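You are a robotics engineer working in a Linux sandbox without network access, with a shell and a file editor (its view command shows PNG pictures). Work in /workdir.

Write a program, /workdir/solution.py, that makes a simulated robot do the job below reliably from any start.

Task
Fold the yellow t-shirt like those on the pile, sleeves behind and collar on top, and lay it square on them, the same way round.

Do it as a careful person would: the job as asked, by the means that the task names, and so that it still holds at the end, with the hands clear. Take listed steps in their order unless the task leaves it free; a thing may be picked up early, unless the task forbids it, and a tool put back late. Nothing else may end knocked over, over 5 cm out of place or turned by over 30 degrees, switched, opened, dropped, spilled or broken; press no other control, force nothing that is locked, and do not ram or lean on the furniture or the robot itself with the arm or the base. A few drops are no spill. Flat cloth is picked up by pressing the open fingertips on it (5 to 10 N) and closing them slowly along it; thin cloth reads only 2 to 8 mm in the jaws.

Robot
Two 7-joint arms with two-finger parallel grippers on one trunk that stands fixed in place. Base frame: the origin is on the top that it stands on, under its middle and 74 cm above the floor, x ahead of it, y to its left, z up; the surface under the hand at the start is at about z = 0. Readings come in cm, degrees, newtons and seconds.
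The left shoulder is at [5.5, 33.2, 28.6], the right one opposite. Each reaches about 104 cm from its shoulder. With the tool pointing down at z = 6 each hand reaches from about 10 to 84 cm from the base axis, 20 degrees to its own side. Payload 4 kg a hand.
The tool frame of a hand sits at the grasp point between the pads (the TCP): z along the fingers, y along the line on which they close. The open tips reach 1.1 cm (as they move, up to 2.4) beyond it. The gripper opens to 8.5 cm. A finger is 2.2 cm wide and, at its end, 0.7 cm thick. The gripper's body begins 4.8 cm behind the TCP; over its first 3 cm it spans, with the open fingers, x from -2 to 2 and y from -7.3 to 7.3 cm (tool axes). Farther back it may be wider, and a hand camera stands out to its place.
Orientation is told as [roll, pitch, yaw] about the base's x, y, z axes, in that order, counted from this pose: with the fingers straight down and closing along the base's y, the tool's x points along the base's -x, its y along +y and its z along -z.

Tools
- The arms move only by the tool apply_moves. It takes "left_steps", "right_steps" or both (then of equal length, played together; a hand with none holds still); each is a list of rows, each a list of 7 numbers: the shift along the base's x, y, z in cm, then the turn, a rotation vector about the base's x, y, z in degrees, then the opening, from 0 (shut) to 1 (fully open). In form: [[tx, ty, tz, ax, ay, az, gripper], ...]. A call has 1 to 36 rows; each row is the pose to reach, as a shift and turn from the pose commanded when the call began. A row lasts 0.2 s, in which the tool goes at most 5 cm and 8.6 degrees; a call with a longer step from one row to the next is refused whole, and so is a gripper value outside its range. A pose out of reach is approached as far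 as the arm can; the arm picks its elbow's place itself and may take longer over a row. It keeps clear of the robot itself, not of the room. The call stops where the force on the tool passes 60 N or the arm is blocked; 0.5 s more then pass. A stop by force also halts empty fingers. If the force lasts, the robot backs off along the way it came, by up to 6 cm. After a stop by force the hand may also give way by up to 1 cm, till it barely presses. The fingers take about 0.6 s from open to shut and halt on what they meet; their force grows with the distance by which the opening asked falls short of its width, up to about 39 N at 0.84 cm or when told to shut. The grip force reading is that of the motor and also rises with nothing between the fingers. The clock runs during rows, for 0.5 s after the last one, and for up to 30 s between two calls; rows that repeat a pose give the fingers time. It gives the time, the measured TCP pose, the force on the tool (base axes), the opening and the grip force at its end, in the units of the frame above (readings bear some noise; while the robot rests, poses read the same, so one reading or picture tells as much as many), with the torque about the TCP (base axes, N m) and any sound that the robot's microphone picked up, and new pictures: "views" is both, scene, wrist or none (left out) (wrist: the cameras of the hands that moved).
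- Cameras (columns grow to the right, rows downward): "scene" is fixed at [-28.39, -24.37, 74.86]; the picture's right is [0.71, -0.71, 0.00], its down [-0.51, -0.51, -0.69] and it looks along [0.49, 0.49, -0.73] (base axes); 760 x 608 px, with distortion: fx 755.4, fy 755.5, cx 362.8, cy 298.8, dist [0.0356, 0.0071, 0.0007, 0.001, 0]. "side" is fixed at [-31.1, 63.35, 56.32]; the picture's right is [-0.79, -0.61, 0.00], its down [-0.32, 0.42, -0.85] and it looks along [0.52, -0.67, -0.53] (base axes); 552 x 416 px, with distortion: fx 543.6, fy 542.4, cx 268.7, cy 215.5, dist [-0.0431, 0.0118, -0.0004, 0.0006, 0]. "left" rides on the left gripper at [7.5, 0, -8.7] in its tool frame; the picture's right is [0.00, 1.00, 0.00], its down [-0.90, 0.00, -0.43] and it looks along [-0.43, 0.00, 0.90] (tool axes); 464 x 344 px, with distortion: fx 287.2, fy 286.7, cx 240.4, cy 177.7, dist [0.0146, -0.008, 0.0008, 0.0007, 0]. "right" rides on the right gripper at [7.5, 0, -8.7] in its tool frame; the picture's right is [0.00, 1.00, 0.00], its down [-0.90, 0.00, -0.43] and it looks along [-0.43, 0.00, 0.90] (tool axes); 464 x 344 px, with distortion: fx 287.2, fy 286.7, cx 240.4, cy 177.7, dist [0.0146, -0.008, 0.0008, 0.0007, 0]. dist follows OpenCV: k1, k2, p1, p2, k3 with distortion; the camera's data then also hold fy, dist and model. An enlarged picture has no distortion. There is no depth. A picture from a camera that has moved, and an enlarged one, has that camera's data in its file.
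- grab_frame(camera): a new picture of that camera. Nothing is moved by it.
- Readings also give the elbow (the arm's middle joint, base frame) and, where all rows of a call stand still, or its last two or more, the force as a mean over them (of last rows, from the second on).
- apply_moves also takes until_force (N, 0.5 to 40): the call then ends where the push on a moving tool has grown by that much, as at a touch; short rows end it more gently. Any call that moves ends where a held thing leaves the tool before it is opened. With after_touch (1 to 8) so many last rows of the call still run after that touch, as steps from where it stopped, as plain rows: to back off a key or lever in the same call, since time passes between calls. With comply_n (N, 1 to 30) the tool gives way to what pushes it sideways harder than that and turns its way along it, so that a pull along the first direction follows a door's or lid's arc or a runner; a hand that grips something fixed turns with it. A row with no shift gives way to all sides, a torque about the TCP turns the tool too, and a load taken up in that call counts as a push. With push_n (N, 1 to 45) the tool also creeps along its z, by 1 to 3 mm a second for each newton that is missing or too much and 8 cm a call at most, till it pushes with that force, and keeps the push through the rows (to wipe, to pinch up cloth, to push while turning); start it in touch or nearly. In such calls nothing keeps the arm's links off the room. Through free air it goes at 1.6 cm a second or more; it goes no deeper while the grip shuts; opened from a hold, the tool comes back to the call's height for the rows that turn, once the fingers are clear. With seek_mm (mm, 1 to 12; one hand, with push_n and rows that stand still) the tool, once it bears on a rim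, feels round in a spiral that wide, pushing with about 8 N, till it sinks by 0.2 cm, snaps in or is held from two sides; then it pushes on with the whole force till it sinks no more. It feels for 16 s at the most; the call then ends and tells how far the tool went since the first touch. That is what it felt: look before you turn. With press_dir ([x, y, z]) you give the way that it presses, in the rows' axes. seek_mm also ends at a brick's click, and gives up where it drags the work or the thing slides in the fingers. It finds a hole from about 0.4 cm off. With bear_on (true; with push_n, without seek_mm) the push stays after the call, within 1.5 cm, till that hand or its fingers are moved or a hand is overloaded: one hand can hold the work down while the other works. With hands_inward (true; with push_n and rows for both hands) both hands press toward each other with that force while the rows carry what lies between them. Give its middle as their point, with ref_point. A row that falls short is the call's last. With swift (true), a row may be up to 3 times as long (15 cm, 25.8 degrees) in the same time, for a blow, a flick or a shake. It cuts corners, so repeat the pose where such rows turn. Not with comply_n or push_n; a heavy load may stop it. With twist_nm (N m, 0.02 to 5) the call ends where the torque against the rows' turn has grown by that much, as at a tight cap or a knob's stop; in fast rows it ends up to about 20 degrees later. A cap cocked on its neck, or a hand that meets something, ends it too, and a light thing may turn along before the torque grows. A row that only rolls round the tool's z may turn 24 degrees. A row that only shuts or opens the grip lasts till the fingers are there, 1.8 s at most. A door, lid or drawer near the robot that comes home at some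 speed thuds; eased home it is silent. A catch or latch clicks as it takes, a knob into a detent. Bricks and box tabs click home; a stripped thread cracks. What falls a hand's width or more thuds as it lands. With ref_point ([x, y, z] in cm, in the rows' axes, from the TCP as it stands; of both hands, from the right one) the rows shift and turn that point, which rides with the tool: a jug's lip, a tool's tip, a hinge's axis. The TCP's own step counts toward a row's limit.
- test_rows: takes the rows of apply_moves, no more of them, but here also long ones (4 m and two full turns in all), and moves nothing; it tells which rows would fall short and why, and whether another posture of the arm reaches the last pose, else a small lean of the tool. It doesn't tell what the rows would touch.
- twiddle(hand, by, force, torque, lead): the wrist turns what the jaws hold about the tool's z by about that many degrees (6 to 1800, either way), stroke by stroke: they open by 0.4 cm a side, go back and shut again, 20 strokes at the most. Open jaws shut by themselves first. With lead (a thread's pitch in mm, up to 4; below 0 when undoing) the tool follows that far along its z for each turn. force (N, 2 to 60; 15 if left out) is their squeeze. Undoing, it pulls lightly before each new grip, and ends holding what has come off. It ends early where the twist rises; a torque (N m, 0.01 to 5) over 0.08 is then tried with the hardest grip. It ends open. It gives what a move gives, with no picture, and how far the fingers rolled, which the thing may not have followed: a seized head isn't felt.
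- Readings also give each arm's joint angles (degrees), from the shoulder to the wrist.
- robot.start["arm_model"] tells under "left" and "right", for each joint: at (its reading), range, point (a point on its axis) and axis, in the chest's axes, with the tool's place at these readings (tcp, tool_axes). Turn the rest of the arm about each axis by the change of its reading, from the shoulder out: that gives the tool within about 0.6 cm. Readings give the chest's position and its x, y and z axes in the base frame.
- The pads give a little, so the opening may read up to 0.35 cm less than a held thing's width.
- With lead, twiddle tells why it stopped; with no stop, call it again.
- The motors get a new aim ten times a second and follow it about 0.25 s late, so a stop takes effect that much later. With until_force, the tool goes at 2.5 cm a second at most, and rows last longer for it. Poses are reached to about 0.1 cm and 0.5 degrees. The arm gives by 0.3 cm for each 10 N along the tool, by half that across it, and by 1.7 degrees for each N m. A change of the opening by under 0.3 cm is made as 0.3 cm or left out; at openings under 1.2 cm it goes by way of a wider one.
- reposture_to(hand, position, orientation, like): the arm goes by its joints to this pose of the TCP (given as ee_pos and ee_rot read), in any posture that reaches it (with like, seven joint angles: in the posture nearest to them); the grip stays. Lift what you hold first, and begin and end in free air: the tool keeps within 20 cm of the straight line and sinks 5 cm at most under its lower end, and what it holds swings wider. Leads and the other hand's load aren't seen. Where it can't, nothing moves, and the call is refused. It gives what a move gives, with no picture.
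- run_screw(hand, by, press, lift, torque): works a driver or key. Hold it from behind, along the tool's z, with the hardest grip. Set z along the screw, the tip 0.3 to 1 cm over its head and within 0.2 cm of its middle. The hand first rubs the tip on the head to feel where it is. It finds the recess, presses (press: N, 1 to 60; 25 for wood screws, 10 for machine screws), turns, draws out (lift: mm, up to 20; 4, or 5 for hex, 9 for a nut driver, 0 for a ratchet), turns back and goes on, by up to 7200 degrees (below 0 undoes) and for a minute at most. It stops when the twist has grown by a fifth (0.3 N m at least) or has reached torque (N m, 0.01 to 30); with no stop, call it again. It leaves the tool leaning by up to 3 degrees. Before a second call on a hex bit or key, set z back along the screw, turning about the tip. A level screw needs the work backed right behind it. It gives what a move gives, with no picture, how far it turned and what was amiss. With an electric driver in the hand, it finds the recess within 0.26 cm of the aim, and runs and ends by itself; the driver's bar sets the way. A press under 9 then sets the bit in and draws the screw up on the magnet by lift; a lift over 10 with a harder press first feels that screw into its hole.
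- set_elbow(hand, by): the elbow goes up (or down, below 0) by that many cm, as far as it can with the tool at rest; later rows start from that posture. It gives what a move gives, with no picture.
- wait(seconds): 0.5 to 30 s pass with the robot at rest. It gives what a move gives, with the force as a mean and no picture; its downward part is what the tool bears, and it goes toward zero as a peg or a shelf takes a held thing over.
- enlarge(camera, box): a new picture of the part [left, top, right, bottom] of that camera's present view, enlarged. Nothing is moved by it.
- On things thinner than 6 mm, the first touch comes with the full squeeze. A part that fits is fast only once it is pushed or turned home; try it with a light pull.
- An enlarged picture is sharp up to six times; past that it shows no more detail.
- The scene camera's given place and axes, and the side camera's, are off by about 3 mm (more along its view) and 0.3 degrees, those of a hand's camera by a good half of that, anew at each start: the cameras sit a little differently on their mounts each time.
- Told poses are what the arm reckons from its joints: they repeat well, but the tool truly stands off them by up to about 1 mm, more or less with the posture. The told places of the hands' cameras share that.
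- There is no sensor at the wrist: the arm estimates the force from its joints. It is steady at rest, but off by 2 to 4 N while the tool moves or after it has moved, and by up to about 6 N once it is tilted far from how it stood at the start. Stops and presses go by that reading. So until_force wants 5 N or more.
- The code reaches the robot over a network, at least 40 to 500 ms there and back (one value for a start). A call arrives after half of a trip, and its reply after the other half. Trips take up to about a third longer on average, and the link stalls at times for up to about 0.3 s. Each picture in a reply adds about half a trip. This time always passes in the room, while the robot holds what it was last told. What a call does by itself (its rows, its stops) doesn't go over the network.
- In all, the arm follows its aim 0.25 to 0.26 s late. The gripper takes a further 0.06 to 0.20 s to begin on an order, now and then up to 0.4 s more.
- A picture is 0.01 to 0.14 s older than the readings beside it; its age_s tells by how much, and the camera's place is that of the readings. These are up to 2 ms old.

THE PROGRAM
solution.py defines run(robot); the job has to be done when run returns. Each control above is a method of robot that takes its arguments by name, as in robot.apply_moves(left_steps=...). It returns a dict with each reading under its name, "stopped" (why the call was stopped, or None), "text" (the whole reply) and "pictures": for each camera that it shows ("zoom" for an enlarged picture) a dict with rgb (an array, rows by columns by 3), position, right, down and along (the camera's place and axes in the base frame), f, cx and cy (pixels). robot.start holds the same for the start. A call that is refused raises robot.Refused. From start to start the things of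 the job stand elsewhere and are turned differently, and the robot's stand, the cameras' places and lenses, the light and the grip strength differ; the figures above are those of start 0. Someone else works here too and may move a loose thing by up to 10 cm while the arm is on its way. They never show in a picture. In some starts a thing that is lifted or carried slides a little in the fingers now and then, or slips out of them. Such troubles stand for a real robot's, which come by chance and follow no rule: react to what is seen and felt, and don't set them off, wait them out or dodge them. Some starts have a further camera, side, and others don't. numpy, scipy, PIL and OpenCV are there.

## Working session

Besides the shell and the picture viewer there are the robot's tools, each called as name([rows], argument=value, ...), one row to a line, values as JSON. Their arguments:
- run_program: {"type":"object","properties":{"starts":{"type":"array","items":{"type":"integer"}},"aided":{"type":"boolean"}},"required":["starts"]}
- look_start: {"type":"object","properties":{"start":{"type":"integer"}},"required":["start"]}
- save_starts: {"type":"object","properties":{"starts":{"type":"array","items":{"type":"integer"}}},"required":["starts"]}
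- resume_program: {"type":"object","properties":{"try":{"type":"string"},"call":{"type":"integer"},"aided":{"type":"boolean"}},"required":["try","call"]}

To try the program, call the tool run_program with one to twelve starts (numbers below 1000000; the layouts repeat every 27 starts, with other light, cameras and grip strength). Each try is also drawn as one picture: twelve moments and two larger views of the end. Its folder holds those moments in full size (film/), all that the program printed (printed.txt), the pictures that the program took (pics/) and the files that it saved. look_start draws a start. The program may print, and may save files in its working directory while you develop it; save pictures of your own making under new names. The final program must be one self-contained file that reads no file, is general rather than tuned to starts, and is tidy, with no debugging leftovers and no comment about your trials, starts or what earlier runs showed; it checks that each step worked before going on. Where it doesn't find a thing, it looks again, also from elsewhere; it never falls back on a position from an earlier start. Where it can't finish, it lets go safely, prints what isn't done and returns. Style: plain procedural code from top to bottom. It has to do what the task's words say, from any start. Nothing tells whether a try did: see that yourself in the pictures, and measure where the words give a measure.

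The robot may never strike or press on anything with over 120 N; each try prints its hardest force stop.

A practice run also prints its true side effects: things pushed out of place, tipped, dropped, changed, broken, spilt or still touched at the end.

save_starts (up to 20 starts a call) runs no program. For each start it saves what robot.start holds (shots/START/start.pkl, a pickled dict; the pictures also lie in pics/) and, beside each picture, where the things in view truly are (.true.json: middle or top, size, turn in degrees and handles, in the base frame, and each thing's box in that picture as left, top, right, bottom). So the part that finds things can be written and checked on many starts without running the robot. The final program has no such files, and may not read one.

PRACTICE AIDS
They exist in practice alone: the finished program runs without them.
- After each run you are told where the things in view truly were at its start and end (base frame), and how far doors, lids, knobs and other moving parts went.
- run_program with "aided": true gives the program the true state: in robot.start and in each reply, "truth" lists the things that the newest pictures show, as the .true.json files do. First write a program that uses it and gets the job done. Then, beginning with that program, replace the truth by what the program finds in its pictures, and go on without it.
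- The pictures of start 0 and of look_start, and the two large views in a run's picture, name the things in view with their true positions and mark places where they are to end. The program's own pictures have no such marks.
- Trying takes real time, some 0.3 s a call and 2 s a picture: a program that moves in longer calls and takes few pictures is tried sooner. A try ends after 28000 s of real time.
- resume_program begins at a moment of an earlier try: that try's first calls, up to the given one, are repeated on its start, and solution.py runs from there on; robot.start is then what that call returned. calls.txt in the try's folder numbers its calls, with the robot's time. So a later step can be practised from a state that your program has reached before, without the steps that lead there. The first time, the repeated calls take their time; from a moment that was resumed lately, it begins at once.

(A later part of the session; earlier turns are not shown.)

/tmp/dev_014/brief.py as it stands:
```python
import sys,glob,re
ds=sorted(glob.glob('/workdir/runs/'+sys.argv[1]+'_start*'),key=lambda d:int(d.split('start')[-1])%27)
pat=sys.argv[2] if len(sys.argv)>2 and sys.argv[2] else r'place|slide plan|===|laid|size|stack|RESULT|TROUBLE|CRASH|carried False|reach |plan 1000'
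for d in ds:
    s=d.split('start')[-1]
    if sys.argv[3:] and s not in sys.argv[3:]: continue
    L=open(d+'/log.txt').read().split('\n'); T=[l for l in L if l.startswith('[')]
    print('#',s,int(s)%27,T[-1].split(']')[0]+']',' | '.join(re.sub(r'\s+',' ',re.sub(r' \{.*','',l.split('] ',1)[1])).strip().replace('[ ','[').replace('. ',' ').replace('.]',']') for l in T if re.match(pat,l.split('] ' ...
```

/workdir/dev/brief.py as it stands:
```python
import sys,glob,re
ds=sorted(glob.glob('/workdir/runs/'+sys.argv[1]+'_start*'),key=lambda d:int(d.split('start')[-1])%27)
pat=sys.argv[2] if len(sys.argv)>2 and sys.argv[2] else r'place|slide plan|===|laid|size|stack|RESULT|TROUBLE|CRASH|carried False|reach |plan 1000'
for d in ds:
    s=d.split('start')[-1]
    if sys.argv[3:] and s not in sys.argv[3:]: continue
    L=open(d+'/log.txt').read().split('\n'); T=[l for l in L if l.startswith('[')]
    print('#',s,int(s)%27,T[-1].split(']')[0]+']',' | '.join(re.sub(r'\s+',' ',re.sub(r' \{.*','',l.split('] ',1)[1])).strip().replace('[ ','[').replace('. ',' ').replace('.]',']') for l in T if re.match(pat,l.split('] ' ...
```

View /workdir/dev/v.png

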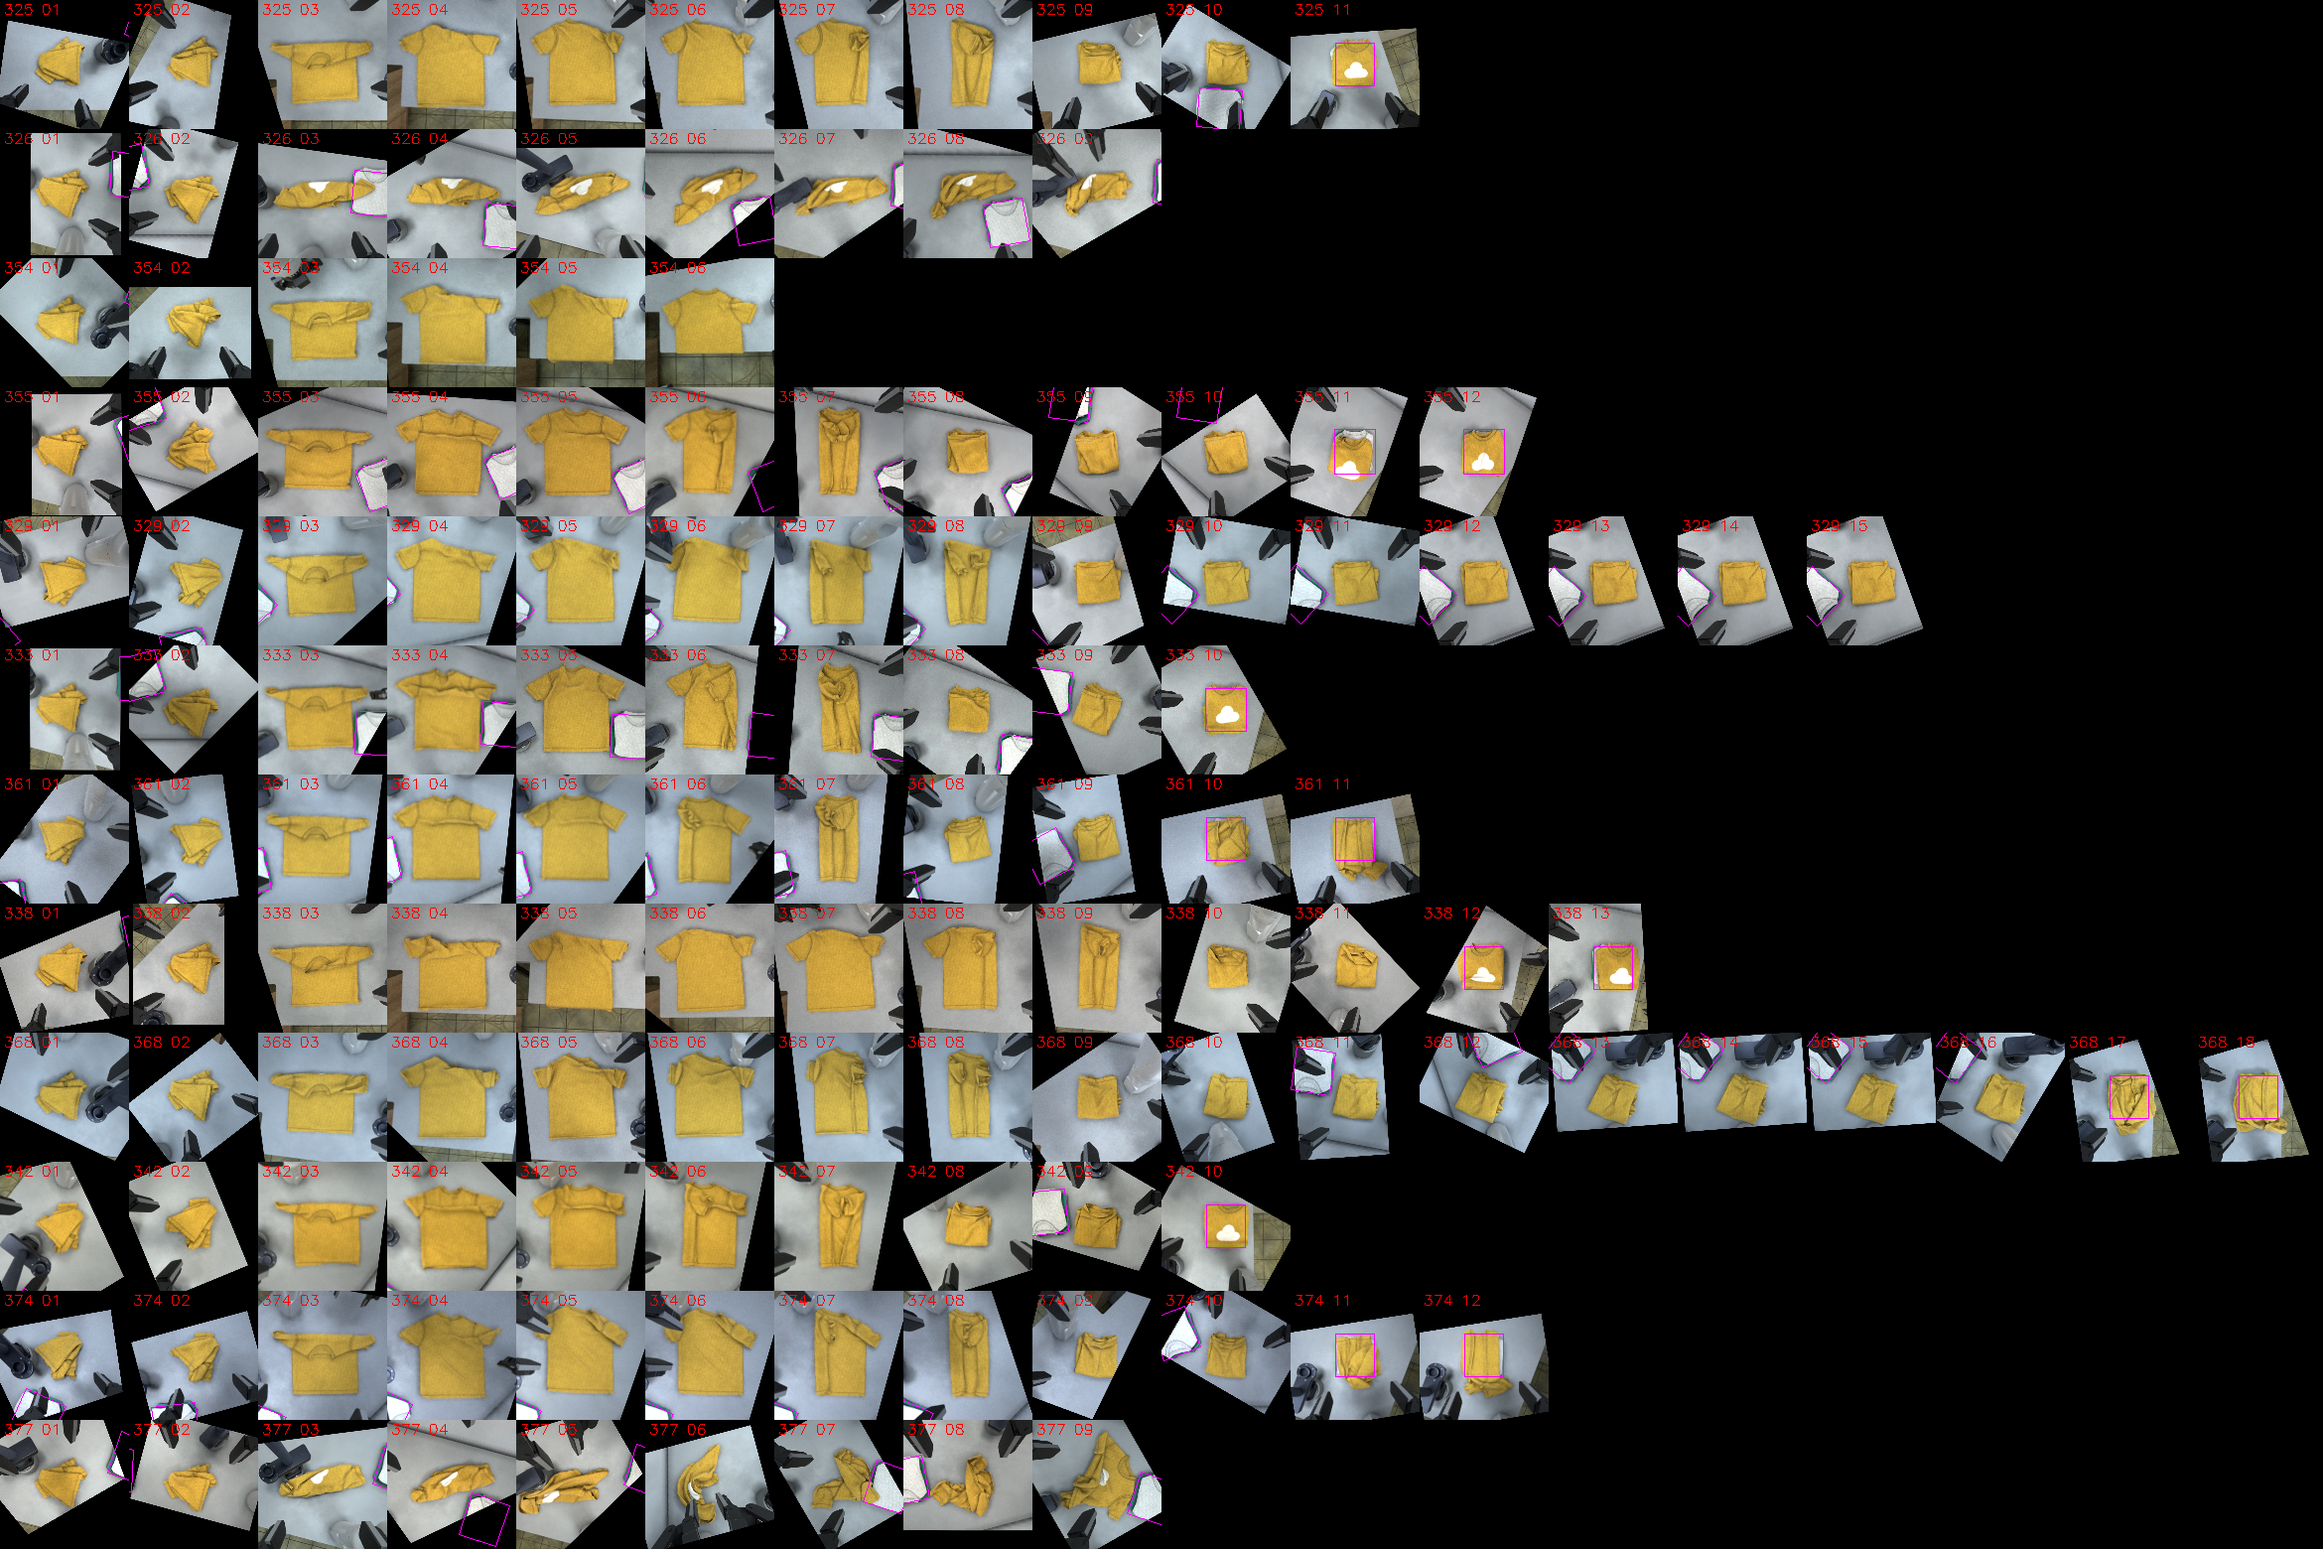

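```bash
cd /workdir; python dev/brief.py 019 'place|slide plan|===|laid|size|stack|RESULT|TROUBLE|CRASH|carried False|plan 1000' 326 329 333 361 338 342 374 377 | cut -c1-1100; grep -h -i -m3 'refus' runs/019_start333/calls.txt | cut -c1-400; head -12 runs/019_start333/calls.txt | cut -c1-250; for d in runs/019_*; do echo $d $(grep -c REFUSED $d/log.txt) $(grep -c ASTRAY $d/log.txt) $(grep -c 'NO WAY' $d/log.txt) $(grep -c '] hop' $d/log.txt) $(grep -c '] look' $d/log.txt) $(grep -m1 '] place' $d/log.txt | cut -c1-22); done
```

```text
# 326 2 [3759s t=510.5] place [23 -3] 60 [10, 16, 9, 19, 14] | slide plan 16.2 2.0 [12 -13 0] [30 7 165] 2.0 | === lay | laid 11.2 41.1 print 0.28 | slide plan 45.2 31.4 [22 -11 0] [30 3 0] -8.1 | === lay | laid 11.8 42.3 print 0.20000000000000004 | slide plan 16.5 3.5 [6 -10 0] [38 -0 -15] 0.8 | === lay | laid 11.3 39.6 print 30.000000000000007 | slide plan 16.0 3.8 [16 -9 0] [44 -1 -15] 0.9 | === lay | laid 11.2 30.1 print 0.24000000000000005 | TROUBLE the shirt isn't laid out
# 329 5 [3761s t=563.3] place [31 11] 165 [3, 2, 13, 3, 12] | slide plan 6.3 2.3 [13 16 0] [27 10 -60] 2.2 | === lay | laid 25.6 43.0 print 0.4800000000000001 | === spread 25.2 7.5 [7.5 -1.3] 3 | spread size [35.6 42.2] False | === smooth | spread size [36.4 38 ] True | === smooth | smooth size [35.7 34.7] | === side 1 [[22.9, 17.8], [1.6, 13.8]] [9.3 8.1] | === side -1 [[26.9, -16.8], [1.7, -13.8]] [9.5 8 ] | === half [36.1 19.8] [16.1 16.7 17.1 17.5 17.9 18.3 18.5 18.5 19 19.6 20.3] | stack [18.5 19.8] | slide plan 10.1 6.2 [11 18 0] [33 4 0] 0.7 | === transfer fold [18.7 19.8] | === transfer fold [18.8 19.9] | === transfer fold [18.8 20.1] | === transfer fold [18.8 20.1] | === transfer fold [18.8 20.1] | TROUBLE the folded shirt isn't square on the pile
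# 333 9 [3619s t=778.1] place [25 -3] 60 [7, 7, 8, 11, 11] | slide plan 8.5 3.2 [8 -15 0] [38 5 165] 1.8 | === lay | laid 27.1 43.6 print 0.0 | === spread 26.3 6.2 [6.2 -1.5] 3 | spread size [34 42.6] True | === smooth | spread size [37.7 41.9] True | smooth size [37.7 41.9] | === side -1 [[28.5, -21.7], [1.6, -10.6]] [9.3 8.1] | === side 1 [[28.6, 20.9], [1.6, 13.7]] [9.7 7.9] | === half [38.5 17.3] [16.5 15.9 16.2 16.6 16.6 16.5 16.3 16.3 16.5 17 16.9] | stack [19.6 18 ] | slide plan 8.6 5.3 [32 7 0] [28 -7 180] 2.2 | === transfer fold [20 17.7] | RESULT [0.4 0.8 0.7 0.1] 0 [21.2 19.2]
# 361 10 [3299s t=489.9] place [31 13] 158 [4, 5, 14, 4, 11] | slide plan 7.1 1.3 [12 15 0] [24 17 -45] 2.5 | === lay | laid 26.1 43.8 print 0.20000000000000004 | === spread 25.8 7.7 [7.7 0.6] -1 | spread size [35.9 43.3] True | === smooth | spread size [36.5 42.9] True | smooth size [36.5 42.9] | === side 1 [[26.9, 18.3], [1.6, 13.7]] [9.3 8.1] | === side -1 [[27.6, -21.7], [1.6, -13.7]] [10.1 8.1] | === half [37.3 18.4] [16 16.5 16.7 16.9 16.9 17 17 16.8 16.7 17.9 18.7] | stack [18.6 18.4] | slide plan 14.5 4.8 [18 19 0] [36 3 -15] 2.7 | === transfer collar [18.8 18.4] | RESULT [-0.5 2 -0.3 1.2] 11 [19.9 19.2] | === transfer collar [19.9 19.2] | RESULT [-1.5 8.3 0.8 3.4] 3 [26.1 21.8] | TROUBLE the folded shirt isn't square on the pile
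# 338 14 [3772s t=649.6] place [-29 21] 45 [6, 5, 9, 12, 9] | slide plan 8.4 3.6 [-12 12 0] [-26 14 135] 2.5 | === lay | laid 26.0 43.9 print 0.08000000000000002 | === spread 26.0 7.3 [7.3 -2 ] 2 | === spread 29.2 5.0 [0.6 -2.4] 3 | spread size [33 42.1] False | === smooth | spread size [35.8 42.1] False | === smooth | smooth size [35.7 41.5] | === side -1 [[29.7, -19.2], [1.5, -14.0]] [9.3 8.1] | === side 1 [[28.9, 22.4], [5.1, 14.2]] [9.7 7.8] | === half [36.4 17.1] [16 16.4 16.4 16.7 16.7 17 17 16.9 17.2 17 17.1] | stack [19 17.4] | slide plan 26.7 8.1 [-15 31 0] [-15 21 180] 3.0 | === transfer fold [19 17.6] | RESULT [0.4 -0.2 2.4 -0.4] 1 [20.3 20.1] | === transfer fold [20.3 20.1] | RESULT [0.5 0.2 -1.7 2.5] 2 [20.5 18.8] | TROUBLE the folded shirt isn't square on the pile
# 342 18 [2796s t=459.8] place [-21 -21] -53 [16, 24, 12, 14, 14] | slide plan 25.9 3.1 [-6 -15 0] [-24 -25 -60] 3.2 | === lay | laid 26.6 43.4 print 0.20000000000000004 | === spread 26.3 6.2 [6.2 -1 ] 1 | spread size [35.4 41.5] True | === smooth | spread size [36.5 39.4] True | smooth size [36.5 39.4] | === side 1 [[28.8, 19.9], [1.6, 13.6]] [9.3 8.1] | === side -1 [[26.0, -18.1], [1.7, -13.8]] [9.9 7.8] | === half [35.9 19.2] [16.1 16 16.7 17.1 17.6 18 18.4 18.4 18.6 19.4 19.2] | stack [18.5 19.4] | slide plan 12.1 6.2 [-13 -33 0] [-27 5 45] 2.0 | === transfer fold [18.5 19.8] | RESULT [-0.7 -0 0.7 0.9] 0 [19.3 19.6]
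# 374 23 [3877s t=687.5] place [-23 -25] -45 [11, 13, 12, 10, 27] | slide plan 13.3 4.0 [-10 -12 0] [-24 -18 -30] 1.9 | === lay | laid 27.1 43.3 print 0.8400000000000002 | === spread 25.7 7.5 [7.5 -0.5] 0 | spread size [36.7 41.2] True | === smooth | spread size [37.4 38.4] True | smooth size [37.4 38.4] | === side 1 [[25.3, 18.8], [1.6, 13.4]] [9.3 8.1] | === side 1 [[27.0, 18.7], [1.6, 13.1]] [9.3 8.1] | === side -1 [[24.9, -19.8], [1.5, -13.7]] [10 8.6] | === half [37.7 16.9] [15.4 16 16.3 16.6 16.7 16.8 16.8 16.7 16.6 16.7 16.5] | stack [18.7 17.7] | slide plan 17.3 5.0 [-13 -35 0] [-31 -9 45] 2.5 | === transfer collar [18.7 17 ] | RESULT [-1.9 4.9 -1 2 ] 6 [22.8 18 ] | === transfer collar [22.8 18 ] | RESULT [0.5 8.8 1.1 1.5] 1 [28.7 20.5] | TROUBLE the folded shirt isn't square on the pile
# 377 26 [3730s t=424.4] place [23 -3] 60 [15, 16, 9, 19, 10] | slide plan 15.0 2.8 [9 -15 0] [21 7 165] 1.7 | === lay | laid 11.0 37.4 print 26.720000000000006 | slide plan 15.4 3.2 [12 -10 0] [40 -0 0] 0.8 | === lay | laid 13.8 25.6 print 0.5200000000000001 | slide plan 16.4 2.6 [11 -12 0] [29 14 -105] 1.1 | === lay | carried False 1 6 | laid 21.8 26.9 print 1.0000000000000002 | slide plan 20.0 8.5 [26 -10 0] [32 4 150] -3.6 | === lay | carried False 2 6 | laid 32.3 30.4 print 23.320000000000004 | TROUBLE the shirt isn't laid out
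1 3.0 s reposture_to
2 3.0 s grab_frame
3 4.8 s reposture_to
4 7.9 s reposture_to
5 9.9 s reposture_to
6 16.9 s reposture_to
7 20.9 s reposture_to
8 27.1 s reposture_to
9 27.1 s grab_frame
10 32.6 s reposture_to
11 32.7 s grab_frame
12 38.7 s reposture_to
runs/019_start325 0 0 6 137 18 [203s t=112.4] place [
runs/019_start326 60 0 9 74 22 [270s t=175.9] place [
runs/019_start329 25 0 5 101 26 [161s t=85.3] place [3
runs/019_start333 64 0 7 167 20 [230s t=92.4] place [2
runs/019_start338 12 0 6 164 20 [185s t=96.2] place [-
runs/019_start342 24 0 4 98 16 [132s t=52.2] place [-
runs/019_start354 0 0 17 68 13 [105s t=54.9] place [-
runs/019_start355 0 0 2 77 21 [164s t=78.6] place [2
runs/019_start361 24 0 4 79 20 [184s t=94.7] place [3
runs/019_start368 0 0 6 221 30 [173s t=97.0] place [-
runs/019_start374 57 0 10 186 23 [230s t=98.9] place [-
runs/019_start377 12 0 1 66 19 [151s t=67.3] place [2
```

```bash
cd /workdir; python dev/states.py 019 '2:5' 56 300 2 325 354 329 338 368 374 355 342
```

```text
(no output)
```

View /workdir/dev/v.png

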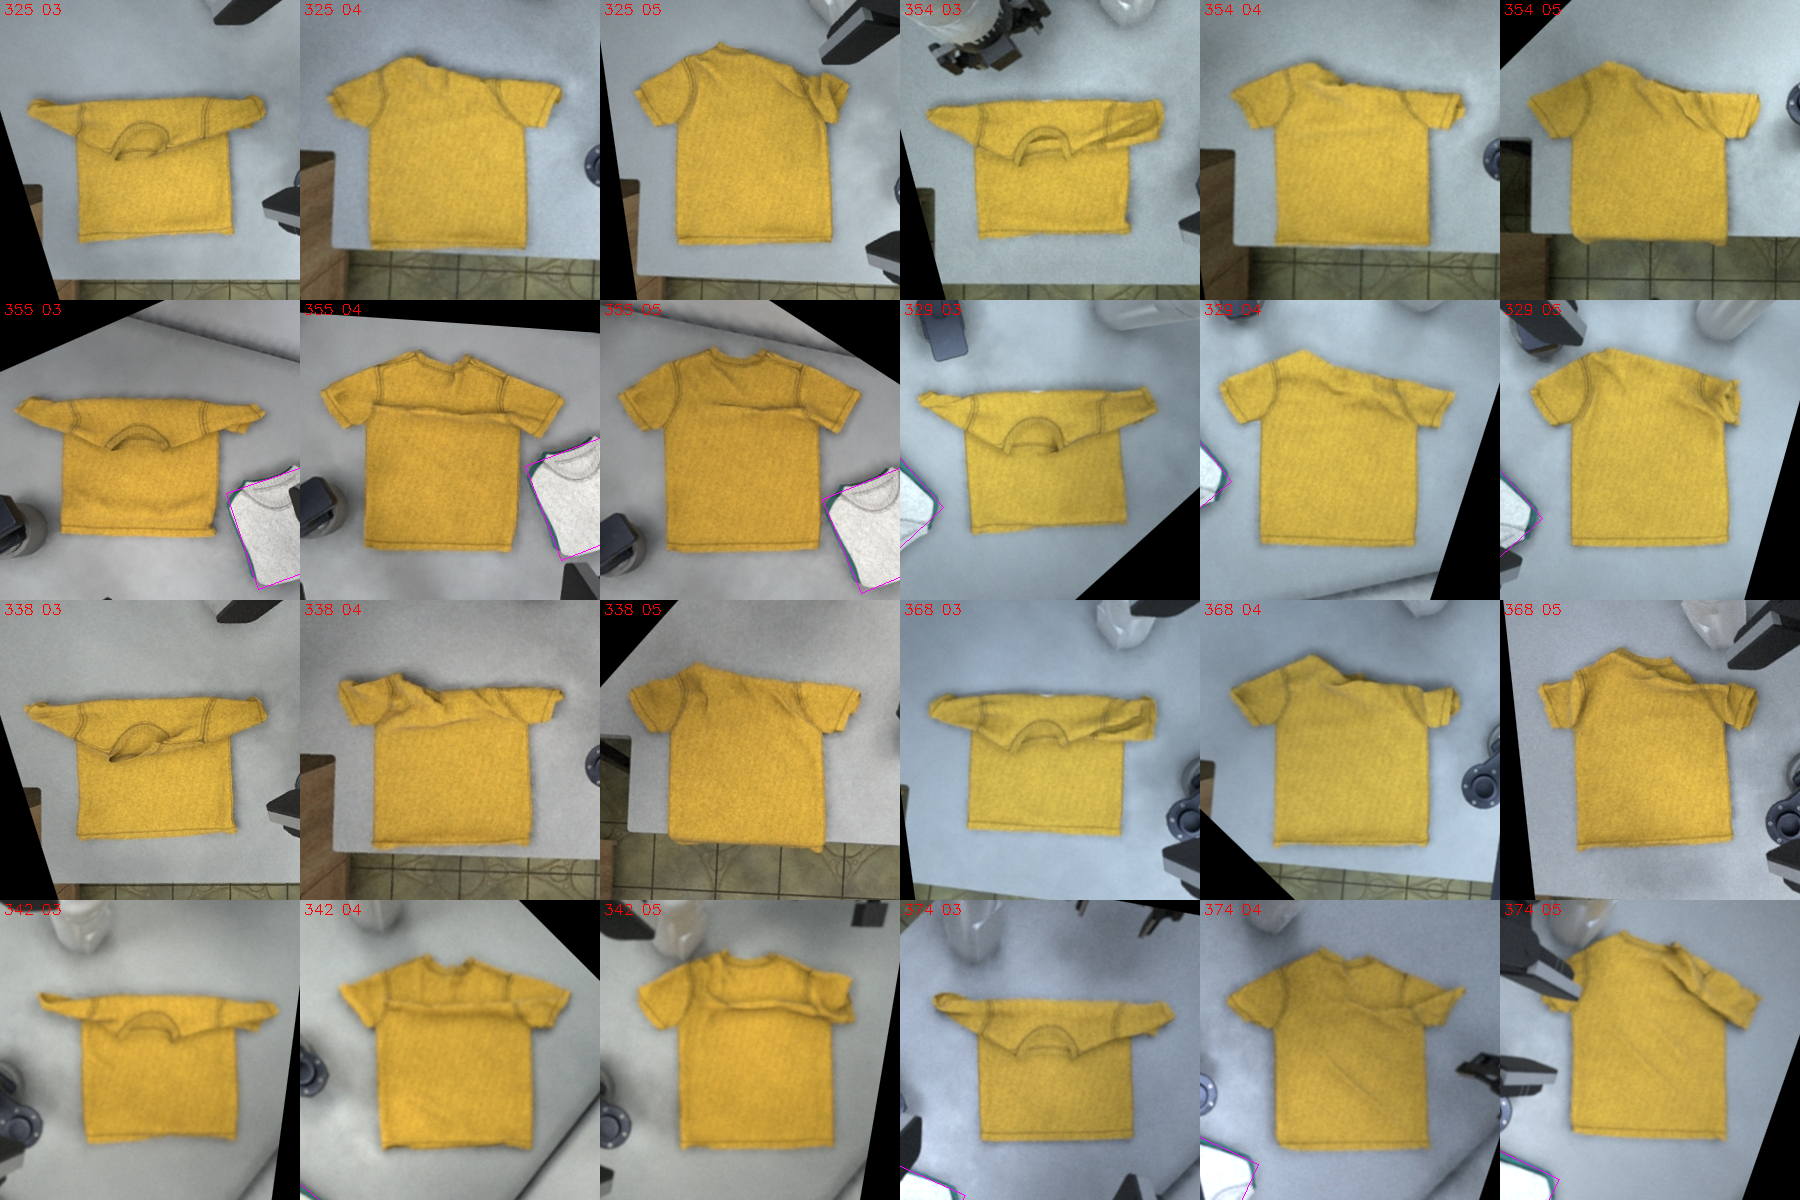

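```bash
cd /workdir; python dev/states.py 019 '[-2,-1]' 34 380 2 325 338 333 342 355 329; python - <<'E'
import re
L=[l for l in open('/workdir/runs/019_start333/log.txt') if l.startswith('[')]
last=(0,0);acc={}
on=False
for l in L:
    m=re.match(r'\[(\d+)s t=([\d.]+)\] (\S+)',l); w,t,k=int(m[1]),float(m[2]),m[3]
    a=acc.setdefault(k,[0,0,0]); a[0]+=w-last[0]; a[1]+=t-last[1]; a[2]+=1
    if '=== side' in l: on=not on
    if on and (w-last[0]>3): print(k,w-last[0],round(t-last[1],1),end=' | ')
    last=(w,t)
print(); print({k:(a[0],round(a[1]),a[2]) for k,a in acc.items() if a[0]>20})
E
grep -A40 -m1 '=== transfer' runs/019_start329/log.txt | grep -v '] hop' | cut -c1-200 | head -12; grep 'moved?' runs/019_start3{29,68,55}/log.txt | awk '$4+$5>6' | cut -c1-120
```

```text
hop 7 3.3 | hop 18 8.8 | hop 8 3.7 | hop 9 4.1 | move 14 1.7 | move 51 2.0 | move 91 3.0 | move 62 2.4 | hop 18 2.8 | hop 6 1.9 | hop 5 2.8 | 
{'hop': (1246, 676, 167), 'REFUSED': (31, 0, 64), 'move': (2273, 103, 39), 'place': (23, 0, 1)}
[3606s t=440.5] === transfer fold [18.7 19.8] 
[3607s t=440.5] plan 4.0 {'right': ([39.2, -4.8, 0.3], [0.05, 0.17, -0.98], 0), 'left': ([42.1, 9.0, 0.3], [-0.05, -0.17, -0.98], 0)} 
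[3629s t=457.7] moved? 0.0 15.800000000000002 297.40000000000003 
[3640s t=466.7] look right 0.4 
[3641s t=466.7] shirt 1 [33.1  3.9] 338 hidden 0 slant 0.2 
[3641s t=466.7] reach 4.7 
[3644s t=470.0] look right 0.6 
[3645s t=470.0] pile [ 29.6 -20.9] 27.3 [19.  17.6] 3.9 ([29.8, -20.4, 3.0], 27.0) 
[3645s t=470.0] === transfer fold [18.8 19.9] 
[3646s t=470.0] plan 4.7 {'right': ([39.3, -4.9, 0.3], [0.05, 0.17, -0.98], 0), 'left': ([42.2, 9.0, 0.3], [0.0, 0.0, -1.0], 0)} 
[3656s t=477.2] moved? 0.0 15.200000000000003 298.64000000000004 
[3670s t=488.6] look left 0.5 
runs/019_start329/log.txt:[339s t=158.0] moved? 0.0 10.120000000000003 294.88000000000005 
runs/019_start329/log.txt:[3629s t=457.7] moved? 0.0 15.800000000000002 297.40000000000003 
runs/019_start329/log.txt:[3656s t=477.2] moved? 0.0 15.200000000000003 298.64000000000004 
runs/019_start329/log.txt:[3694s t=505.4] moved? 0.0 20.360000000000003 298.7200000000001 
runs/019_start329/log.txt:[3724s t=529.7] moved? 0.0 16.280000000000005 298.12000000000006 
runs/019_start329/log.txt:[3752s t=554.0] moved? 0.0 17.800000000000004 298.9200000000001 
runs/019_start368/log.txt:[3905s t=774.7] moved? 0.0 17.600000000000005 229.00000000000006 
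runs/019_start368/log.txt:[3926s t=799.0] moved? 0.0 15.480000000000002 229.04000000000005 
runs/019_start368/log.txt:[3949s t=824.1] moved? 0.0 16.76 229.60000000000005 
runs/019_start368/log.txt:[3976s t=860.7] moved? 0.0 9.080000000000002 252.60000000000005 
```

View /workdir/dev/v.png

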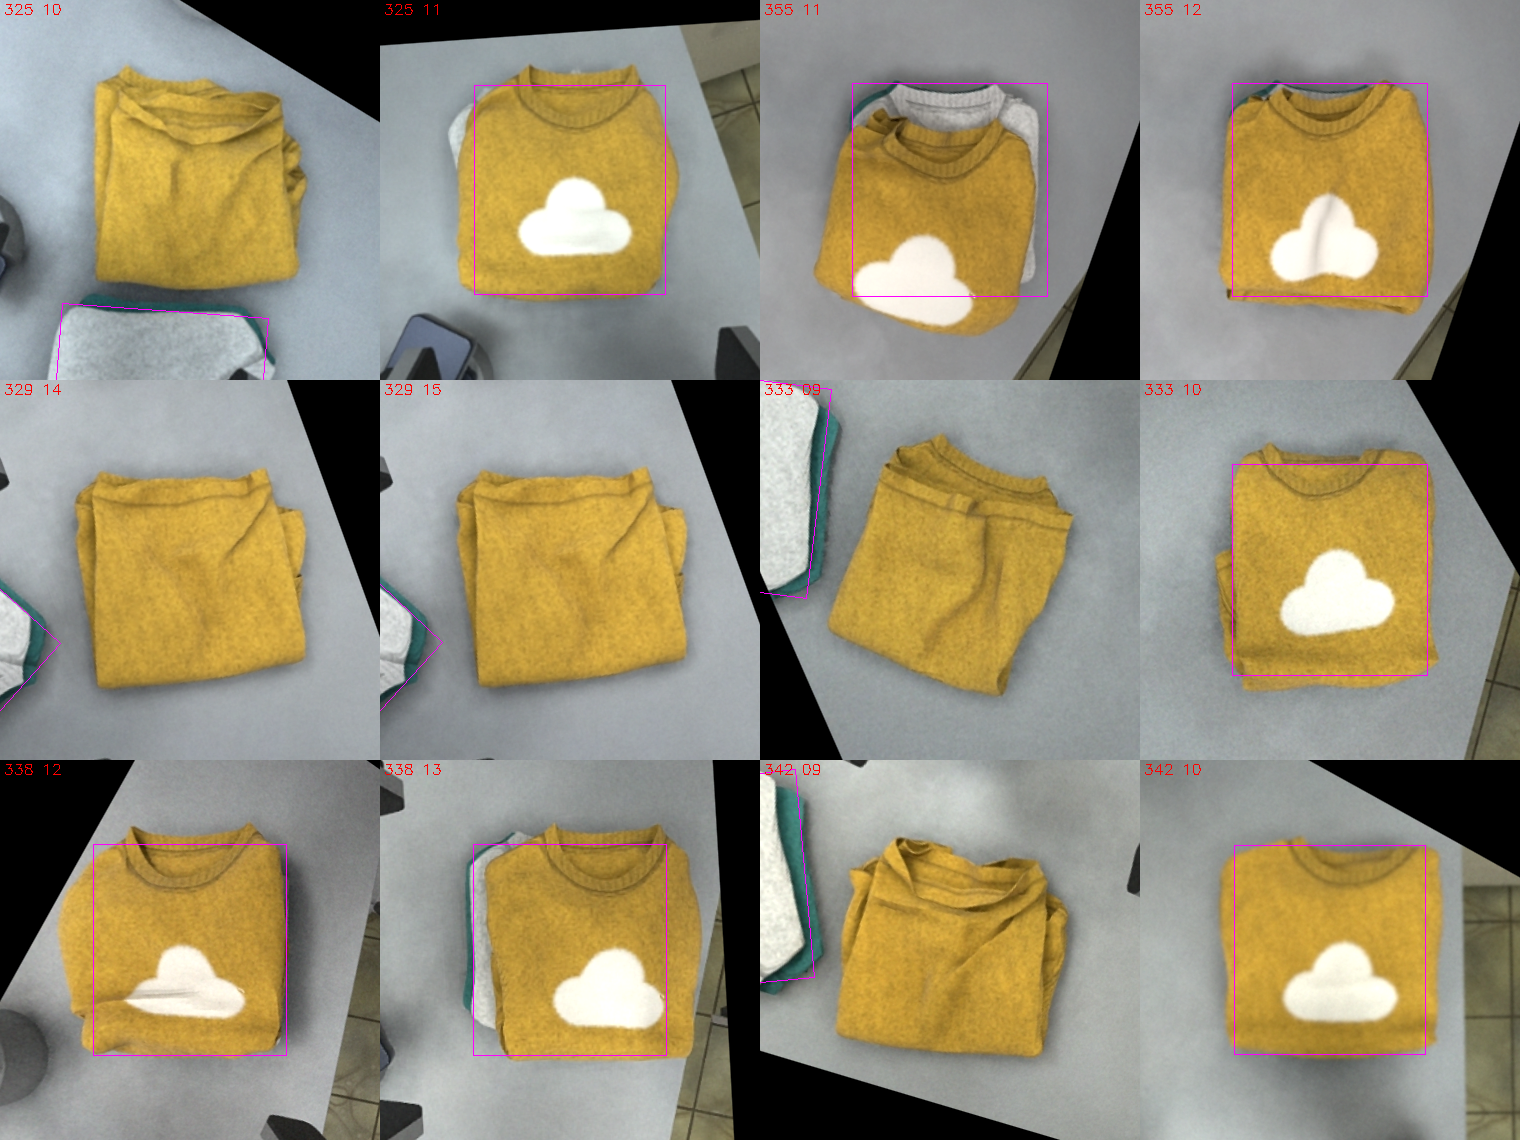

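```bash
cd /workdir; for s in 326 377 355; do echo "## $s"; grep -B8 -A42 -m1 '=== lay' runs/019_start$s/log.txt | grep -v '] hop' | grep -A22 '=== lay' | cut -c1-190; done; ls runs/019_start326/film
```

```text
## 326
[473s t=231.7] === lay 
[473s t=231.7] cuff score 0.78 
[473s t=231.7] plan 14.2 {'left': ([21.8, 13.7, 0.1], [-0.13, 0.11, -0.98], 0), 'right': ([37.0, -2.3, 0.1], [0.0, 0.0, -1.0], 0)} 
[489s t=244.6] moved? 0.0 0.0 299.0400000000001 
[499s t=247.2] move True 
     left [22.1, 13.51, 2.68] [0.0, -10.2, 139.8] F [-0.9, -2.3, 4.5] open 3.2 [47, 34, -2, 133, -1, 24, -8]
     right [36.98, -2.24, 2.66] [0.1, 0.2, -114.8] F [0.1, -1.8, 6.1] open 3.2 [44, 41, -1, 108, 1, 31, 20]
     own [[38.9, 11.4, 0.2], [29.6, 14.4, 0.4], [21.9, 14.0, 0.1], [35.7, -2.7, 0.1]] neck [18.4, 7.7, 1.7] open 0.24 top 5.2
[647s t=253.2] move True 
     left [22.1, 13.47, 2.76] [-0.1, -10.0, 139.7] F [-2.0, -3.2, 3.2] open 0.41 [47, 33, -2, 133, -1, 24, -8]
     right [36.89, -2.14, 2.64] [0.2, 0.2, -115.0] F [-0.2, -0.4, 3.9] open 0.2 [44, 41, -1, 108, 1, 31, 19]
     own [[38.9, 11.4, 0.2], [29.8, 14.4, 0.2], [21.9, 14.0, 0.1], [36.5, -3.0, 0.0]] neck [18.6, 7.9, 1.7] open 0.24 top 5.3
[773s t=257.7] move False 
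     left [-0.76, -2.5, 27.28] [4.9, -28.6, 138.6] F [-1.8, -3.1, -1.2] open 0.24 [72, 22, -13, 94, -18, 83, -40]
     right [37.15, -22.31, 24.59] [0.2, 0.1, -114.9] F [-0.2, -0.2, -1.4] open 0.2 [23, 7, 4, 111, 0, 62, 47]
     SHORT ["left hand out of reach, approached as far as the arm can: row 17 (row 17: the arm would meet the robot's body; short by 3.0 cm and 2.0 degrees)"]
     own [[27.8, -19.1, 0.2], [5.3, -6.6, 0.2], [-2.1, -1.8, 24.5], [36.8, -23.5, 21.2]] neck [15.6, -12.4, 15.3] open 0.19 top 26.5
[804s t=259.0] move False 
     left [-0.77, -2.5, 27.26] [4.9, -28.6, 138.6] F [-1.6, -3.4, -1.5] open 0.24 [72, 22, -13, 94, -18, 83, -40]
     right [37.94, -21.02, 22.84] [0.2, 0.1, -114.9] F [-1.1, -0.7, -1.1] open 0.2 [24, 10, 4, 112, -1, 59, 45]
     SHORT ["left hand out of reach, approached as far as the arm can: row 1 (row 1: the arm would meet the robot's body; short by 3.0 cm and 2.0 degrees)"]
     own [[27.4, -18.6, 0.2], [4.9, -6.5, 0.2], [-2.1, -1.8, 24.5], [37.6, -22.2, 19.4]] neck [15.8, -11.6, 14.7] open 0.21 top 26.5
[830s t=260.1] move False 
## 377
[350s t=133.2] === lay 
[350s t=133.2] cuff score 0.74 
[350s t=133.2] plan 14.0 {'right': ([13.1, 13.1, 0.1], [0.0, 0.0, -1.0], 120), 'left': ([29.4, -1.0, 0.1], [0.0, 0.0, -1.0], 0)} 
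[367s t=149.6] moved? 0.0 0.12000000000000002 289.20000000000005 
[376s t=151.7] move True 
     right [13.16, 13.15, 2.66] [0.0, -0.2, -94.0] F [0.8, -1.3, 5.4] open 3.2 [68, 45, -20, 101, 23, 38, -15]
     left [29.43, -1.06, 2.61] [0.0, -0.1, -108.4] F [0.4, 0.4, 7.0] open 3.13 [41, 41, -21, 112, 27, 31, -152]
     own [[29.3, 12.6, 0.2], [20.0, 14.8, 1.1], [12.7, 13.7, 0.1], [28.1, -1.6, 0.1]] neck [10.1, 6.7, 1.8] open 0.24 top 5.2
[391s t=152.9] move True 
     right [13.21, 13.27, 2.69] [0.2, -0.1, -94.0] F [1.3, -1.6, 5.6] open 0.41 [68, 45, -20, 101, 23, 38, -15]
     left [29.35, -1.04, 2.62] [-0.1, 0.0, -108.5] F [-0.3, 0.3, 7.0] open 0.2 [41, 41, -21, 112, 27, 31, -152]
     own [[29.4, 12.6, 0.2], [20.3, 14.5, 1.2], [13.2, 13.6, 0.3], [29.1, -1.7, 0.0]] neck [10.1, 6.3, 1.9] open 0.24 top 5.4
[454s t=156.8] move False 
     right [-1.35, -2.97, 28.08] [-21.2, 9.4, -95.8] F [0.4, -1.4, 1.8] open 0.37 [47, -5, -32, 121, -29, 60, 21]
     left [36.01, -23.5, 27.27] [9.1, -8.0, -109.2] F [-2.1, -0.3, 2.0] open 0.2 [50, 41, -26, 58, 20, 72, -144]
     SHORT ["right hand out of reach, approached as far as the arm can: row 16 (row 16: the arm would meet the robot's body; short by 1.1 cm and 1.0 degrees)"]
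     own [[29.2, -20.2, 0.2], [4.9, -7.2, 0.1], [-2.2, -2.2, 26.0], [36.1, -25.3, 24.1]] neck [14.0, -15.0, 18.9] open 0.21 top 27.6
[464s t=157.7] move False 
     right [-1.3, -2.96, 28.1] [-21.2, 9.4, -95.8] F [0.6, -1.5, 1.7] open 0.41 [47, -5, -32, 120, -29, 60, 21]
     left [36.88, -21.85, 24.99] [9.1, -8.1, -109.3] F [-2.8, -0.1, 1.1] open 0.2 [47, 41, -28, 64, 21, 68, -144]
     SHORT ["right hand out of reach, approached as far as the arm can: row 1 (row 1: the arm would meet the robot's body; short by 3.2 cm and 2.0 degrees)"]
     own [[28.2, -19.8, 0.1], [5.0, -7.3, 0.2], [-2.2, -2.1, 26.0], [37.0, -23.7, 21.9]] neck [14.3, -13.8, 18.0] open 0.2 top 27.6
[473s t=158.6] move False 
## 355
[368s t=138.3] === lay 
[368s t=138.3] cuff score 0.78 
[368s t=138.3] plan 6.0 {'left': ([23.0, 1.0, 0.1], [0.0, 0.0, -1.0], 0), 'right': ([44.4, 3.3, 0.1], [-0.07, 0.16, -0.98], 0)} 
[377s t=146.3] moved? 0.0 0.0 289.9200000000001 
[387s t=148.8] move True 
     left [22.99, 0.92, 2.59] [-0.2, -0.2, 12.8] F [-0.4, 0.3, 6.5] open 3.11 [61, 36, -1, 122, 2, 22, 104]
     right [44.57, 3.04, 2.64] [0.1, 9.8, -65.6] F [-0.8, -0.4, 4.5] open 3.18 [33, 48, -8, 92, -6, 38, 81]
     own [[28.3, 16.9, 0.2], [28.2, 10.0, 0.7], [22.8, 1.5, 0.1], [43.8, 1.9, 0.0]] neck [25.9, -5.6, 1.3] open 0.25 top 5.1
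[458s t=154.6] move True 
     left [23.0, 0.88, 2.68] [-0.1, 0.0, 12.4] F [-0.5, -0.9, 4.6] open 0.37 [61, 36, -1, 122, 2, 22, 104]
     right [44.53, 3.02, 2.74] [0.1, 9.8, -65.5] F [-0.5, -0.5, 4.2] open 0.18 [33, 48, -8, 92, -6, 38, 81]
     own [[28.2, 16.9, 0.2], [28.3, 9.8, 0.5], [23.0, 0.9, 0.8], [44.9, 2.5, 0.0]] neck [25.7, -5.3, 1.5] open 0.26 top 5.1
[542s t=160.9] move True 
     left [13.09, 17.66, 4.2] [20.4, 28.9, 17.7] F [0.3, -2.1, -0.6] open 0.37 [43, 40, 2, 131, -20, 43, 145]
     right [50.07, -4.07, 4.0] [-0.1, 9.8, -65.6] F [1.1, 1.0, 1.5] open 0.18 [25, 47, -5, 90, -9, 43, 94]
     own [[31.4, -18.8, 1.0], [6.4, -4.0, 0.2], [12.1, 18.1, 2.7], [50.1, -4.0, 0.5]] neck [26.4, 2.6, 0.6] open 0.66 top 3.9
[563s t=163.6] move True 
     left [13.06, 17.62, 12.54] [20.6, 28.8, 17.9] F [-0.7, -1.9, -1.7] open 8.47 [46, 26, 5, 129, -16, 60, 139]
     right [50.12, -4.12, 12.55] [0.2, 9.8, -65.6] F [-0.6, -0.2, -0.1] open 8.51 [26, 39, -3, 86, -10, 54, 92]
     own [[31.4, -18.9, 1.0], [6.3, -4.3, 0.2], [11.7, 18.1, 1.2], [48.8, -4.0, 0.2]] neck [26.7, 2.3, 0.6] open 0.67 top 2.5
[563s t=163.6] carried True 6 6 
[572s t=170.3] look right 0.7 
[573s t=170.3] shirt 1 [25.3 -0.3] 814 hidden 0 slant 0.4 
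00_0s.png
01_21s.png
02_50s.png
03_76s.png
04_109s.png
05_127s.png
06_169s.png
07_222s.png
08_285s.png
09_345s.png
10_439s.png
11_511s.png
```

```bash
cd /workdir; python dev/states.py 019 '1:3' 60 380 2 326 377 355 333
```

```text
(no output)
```

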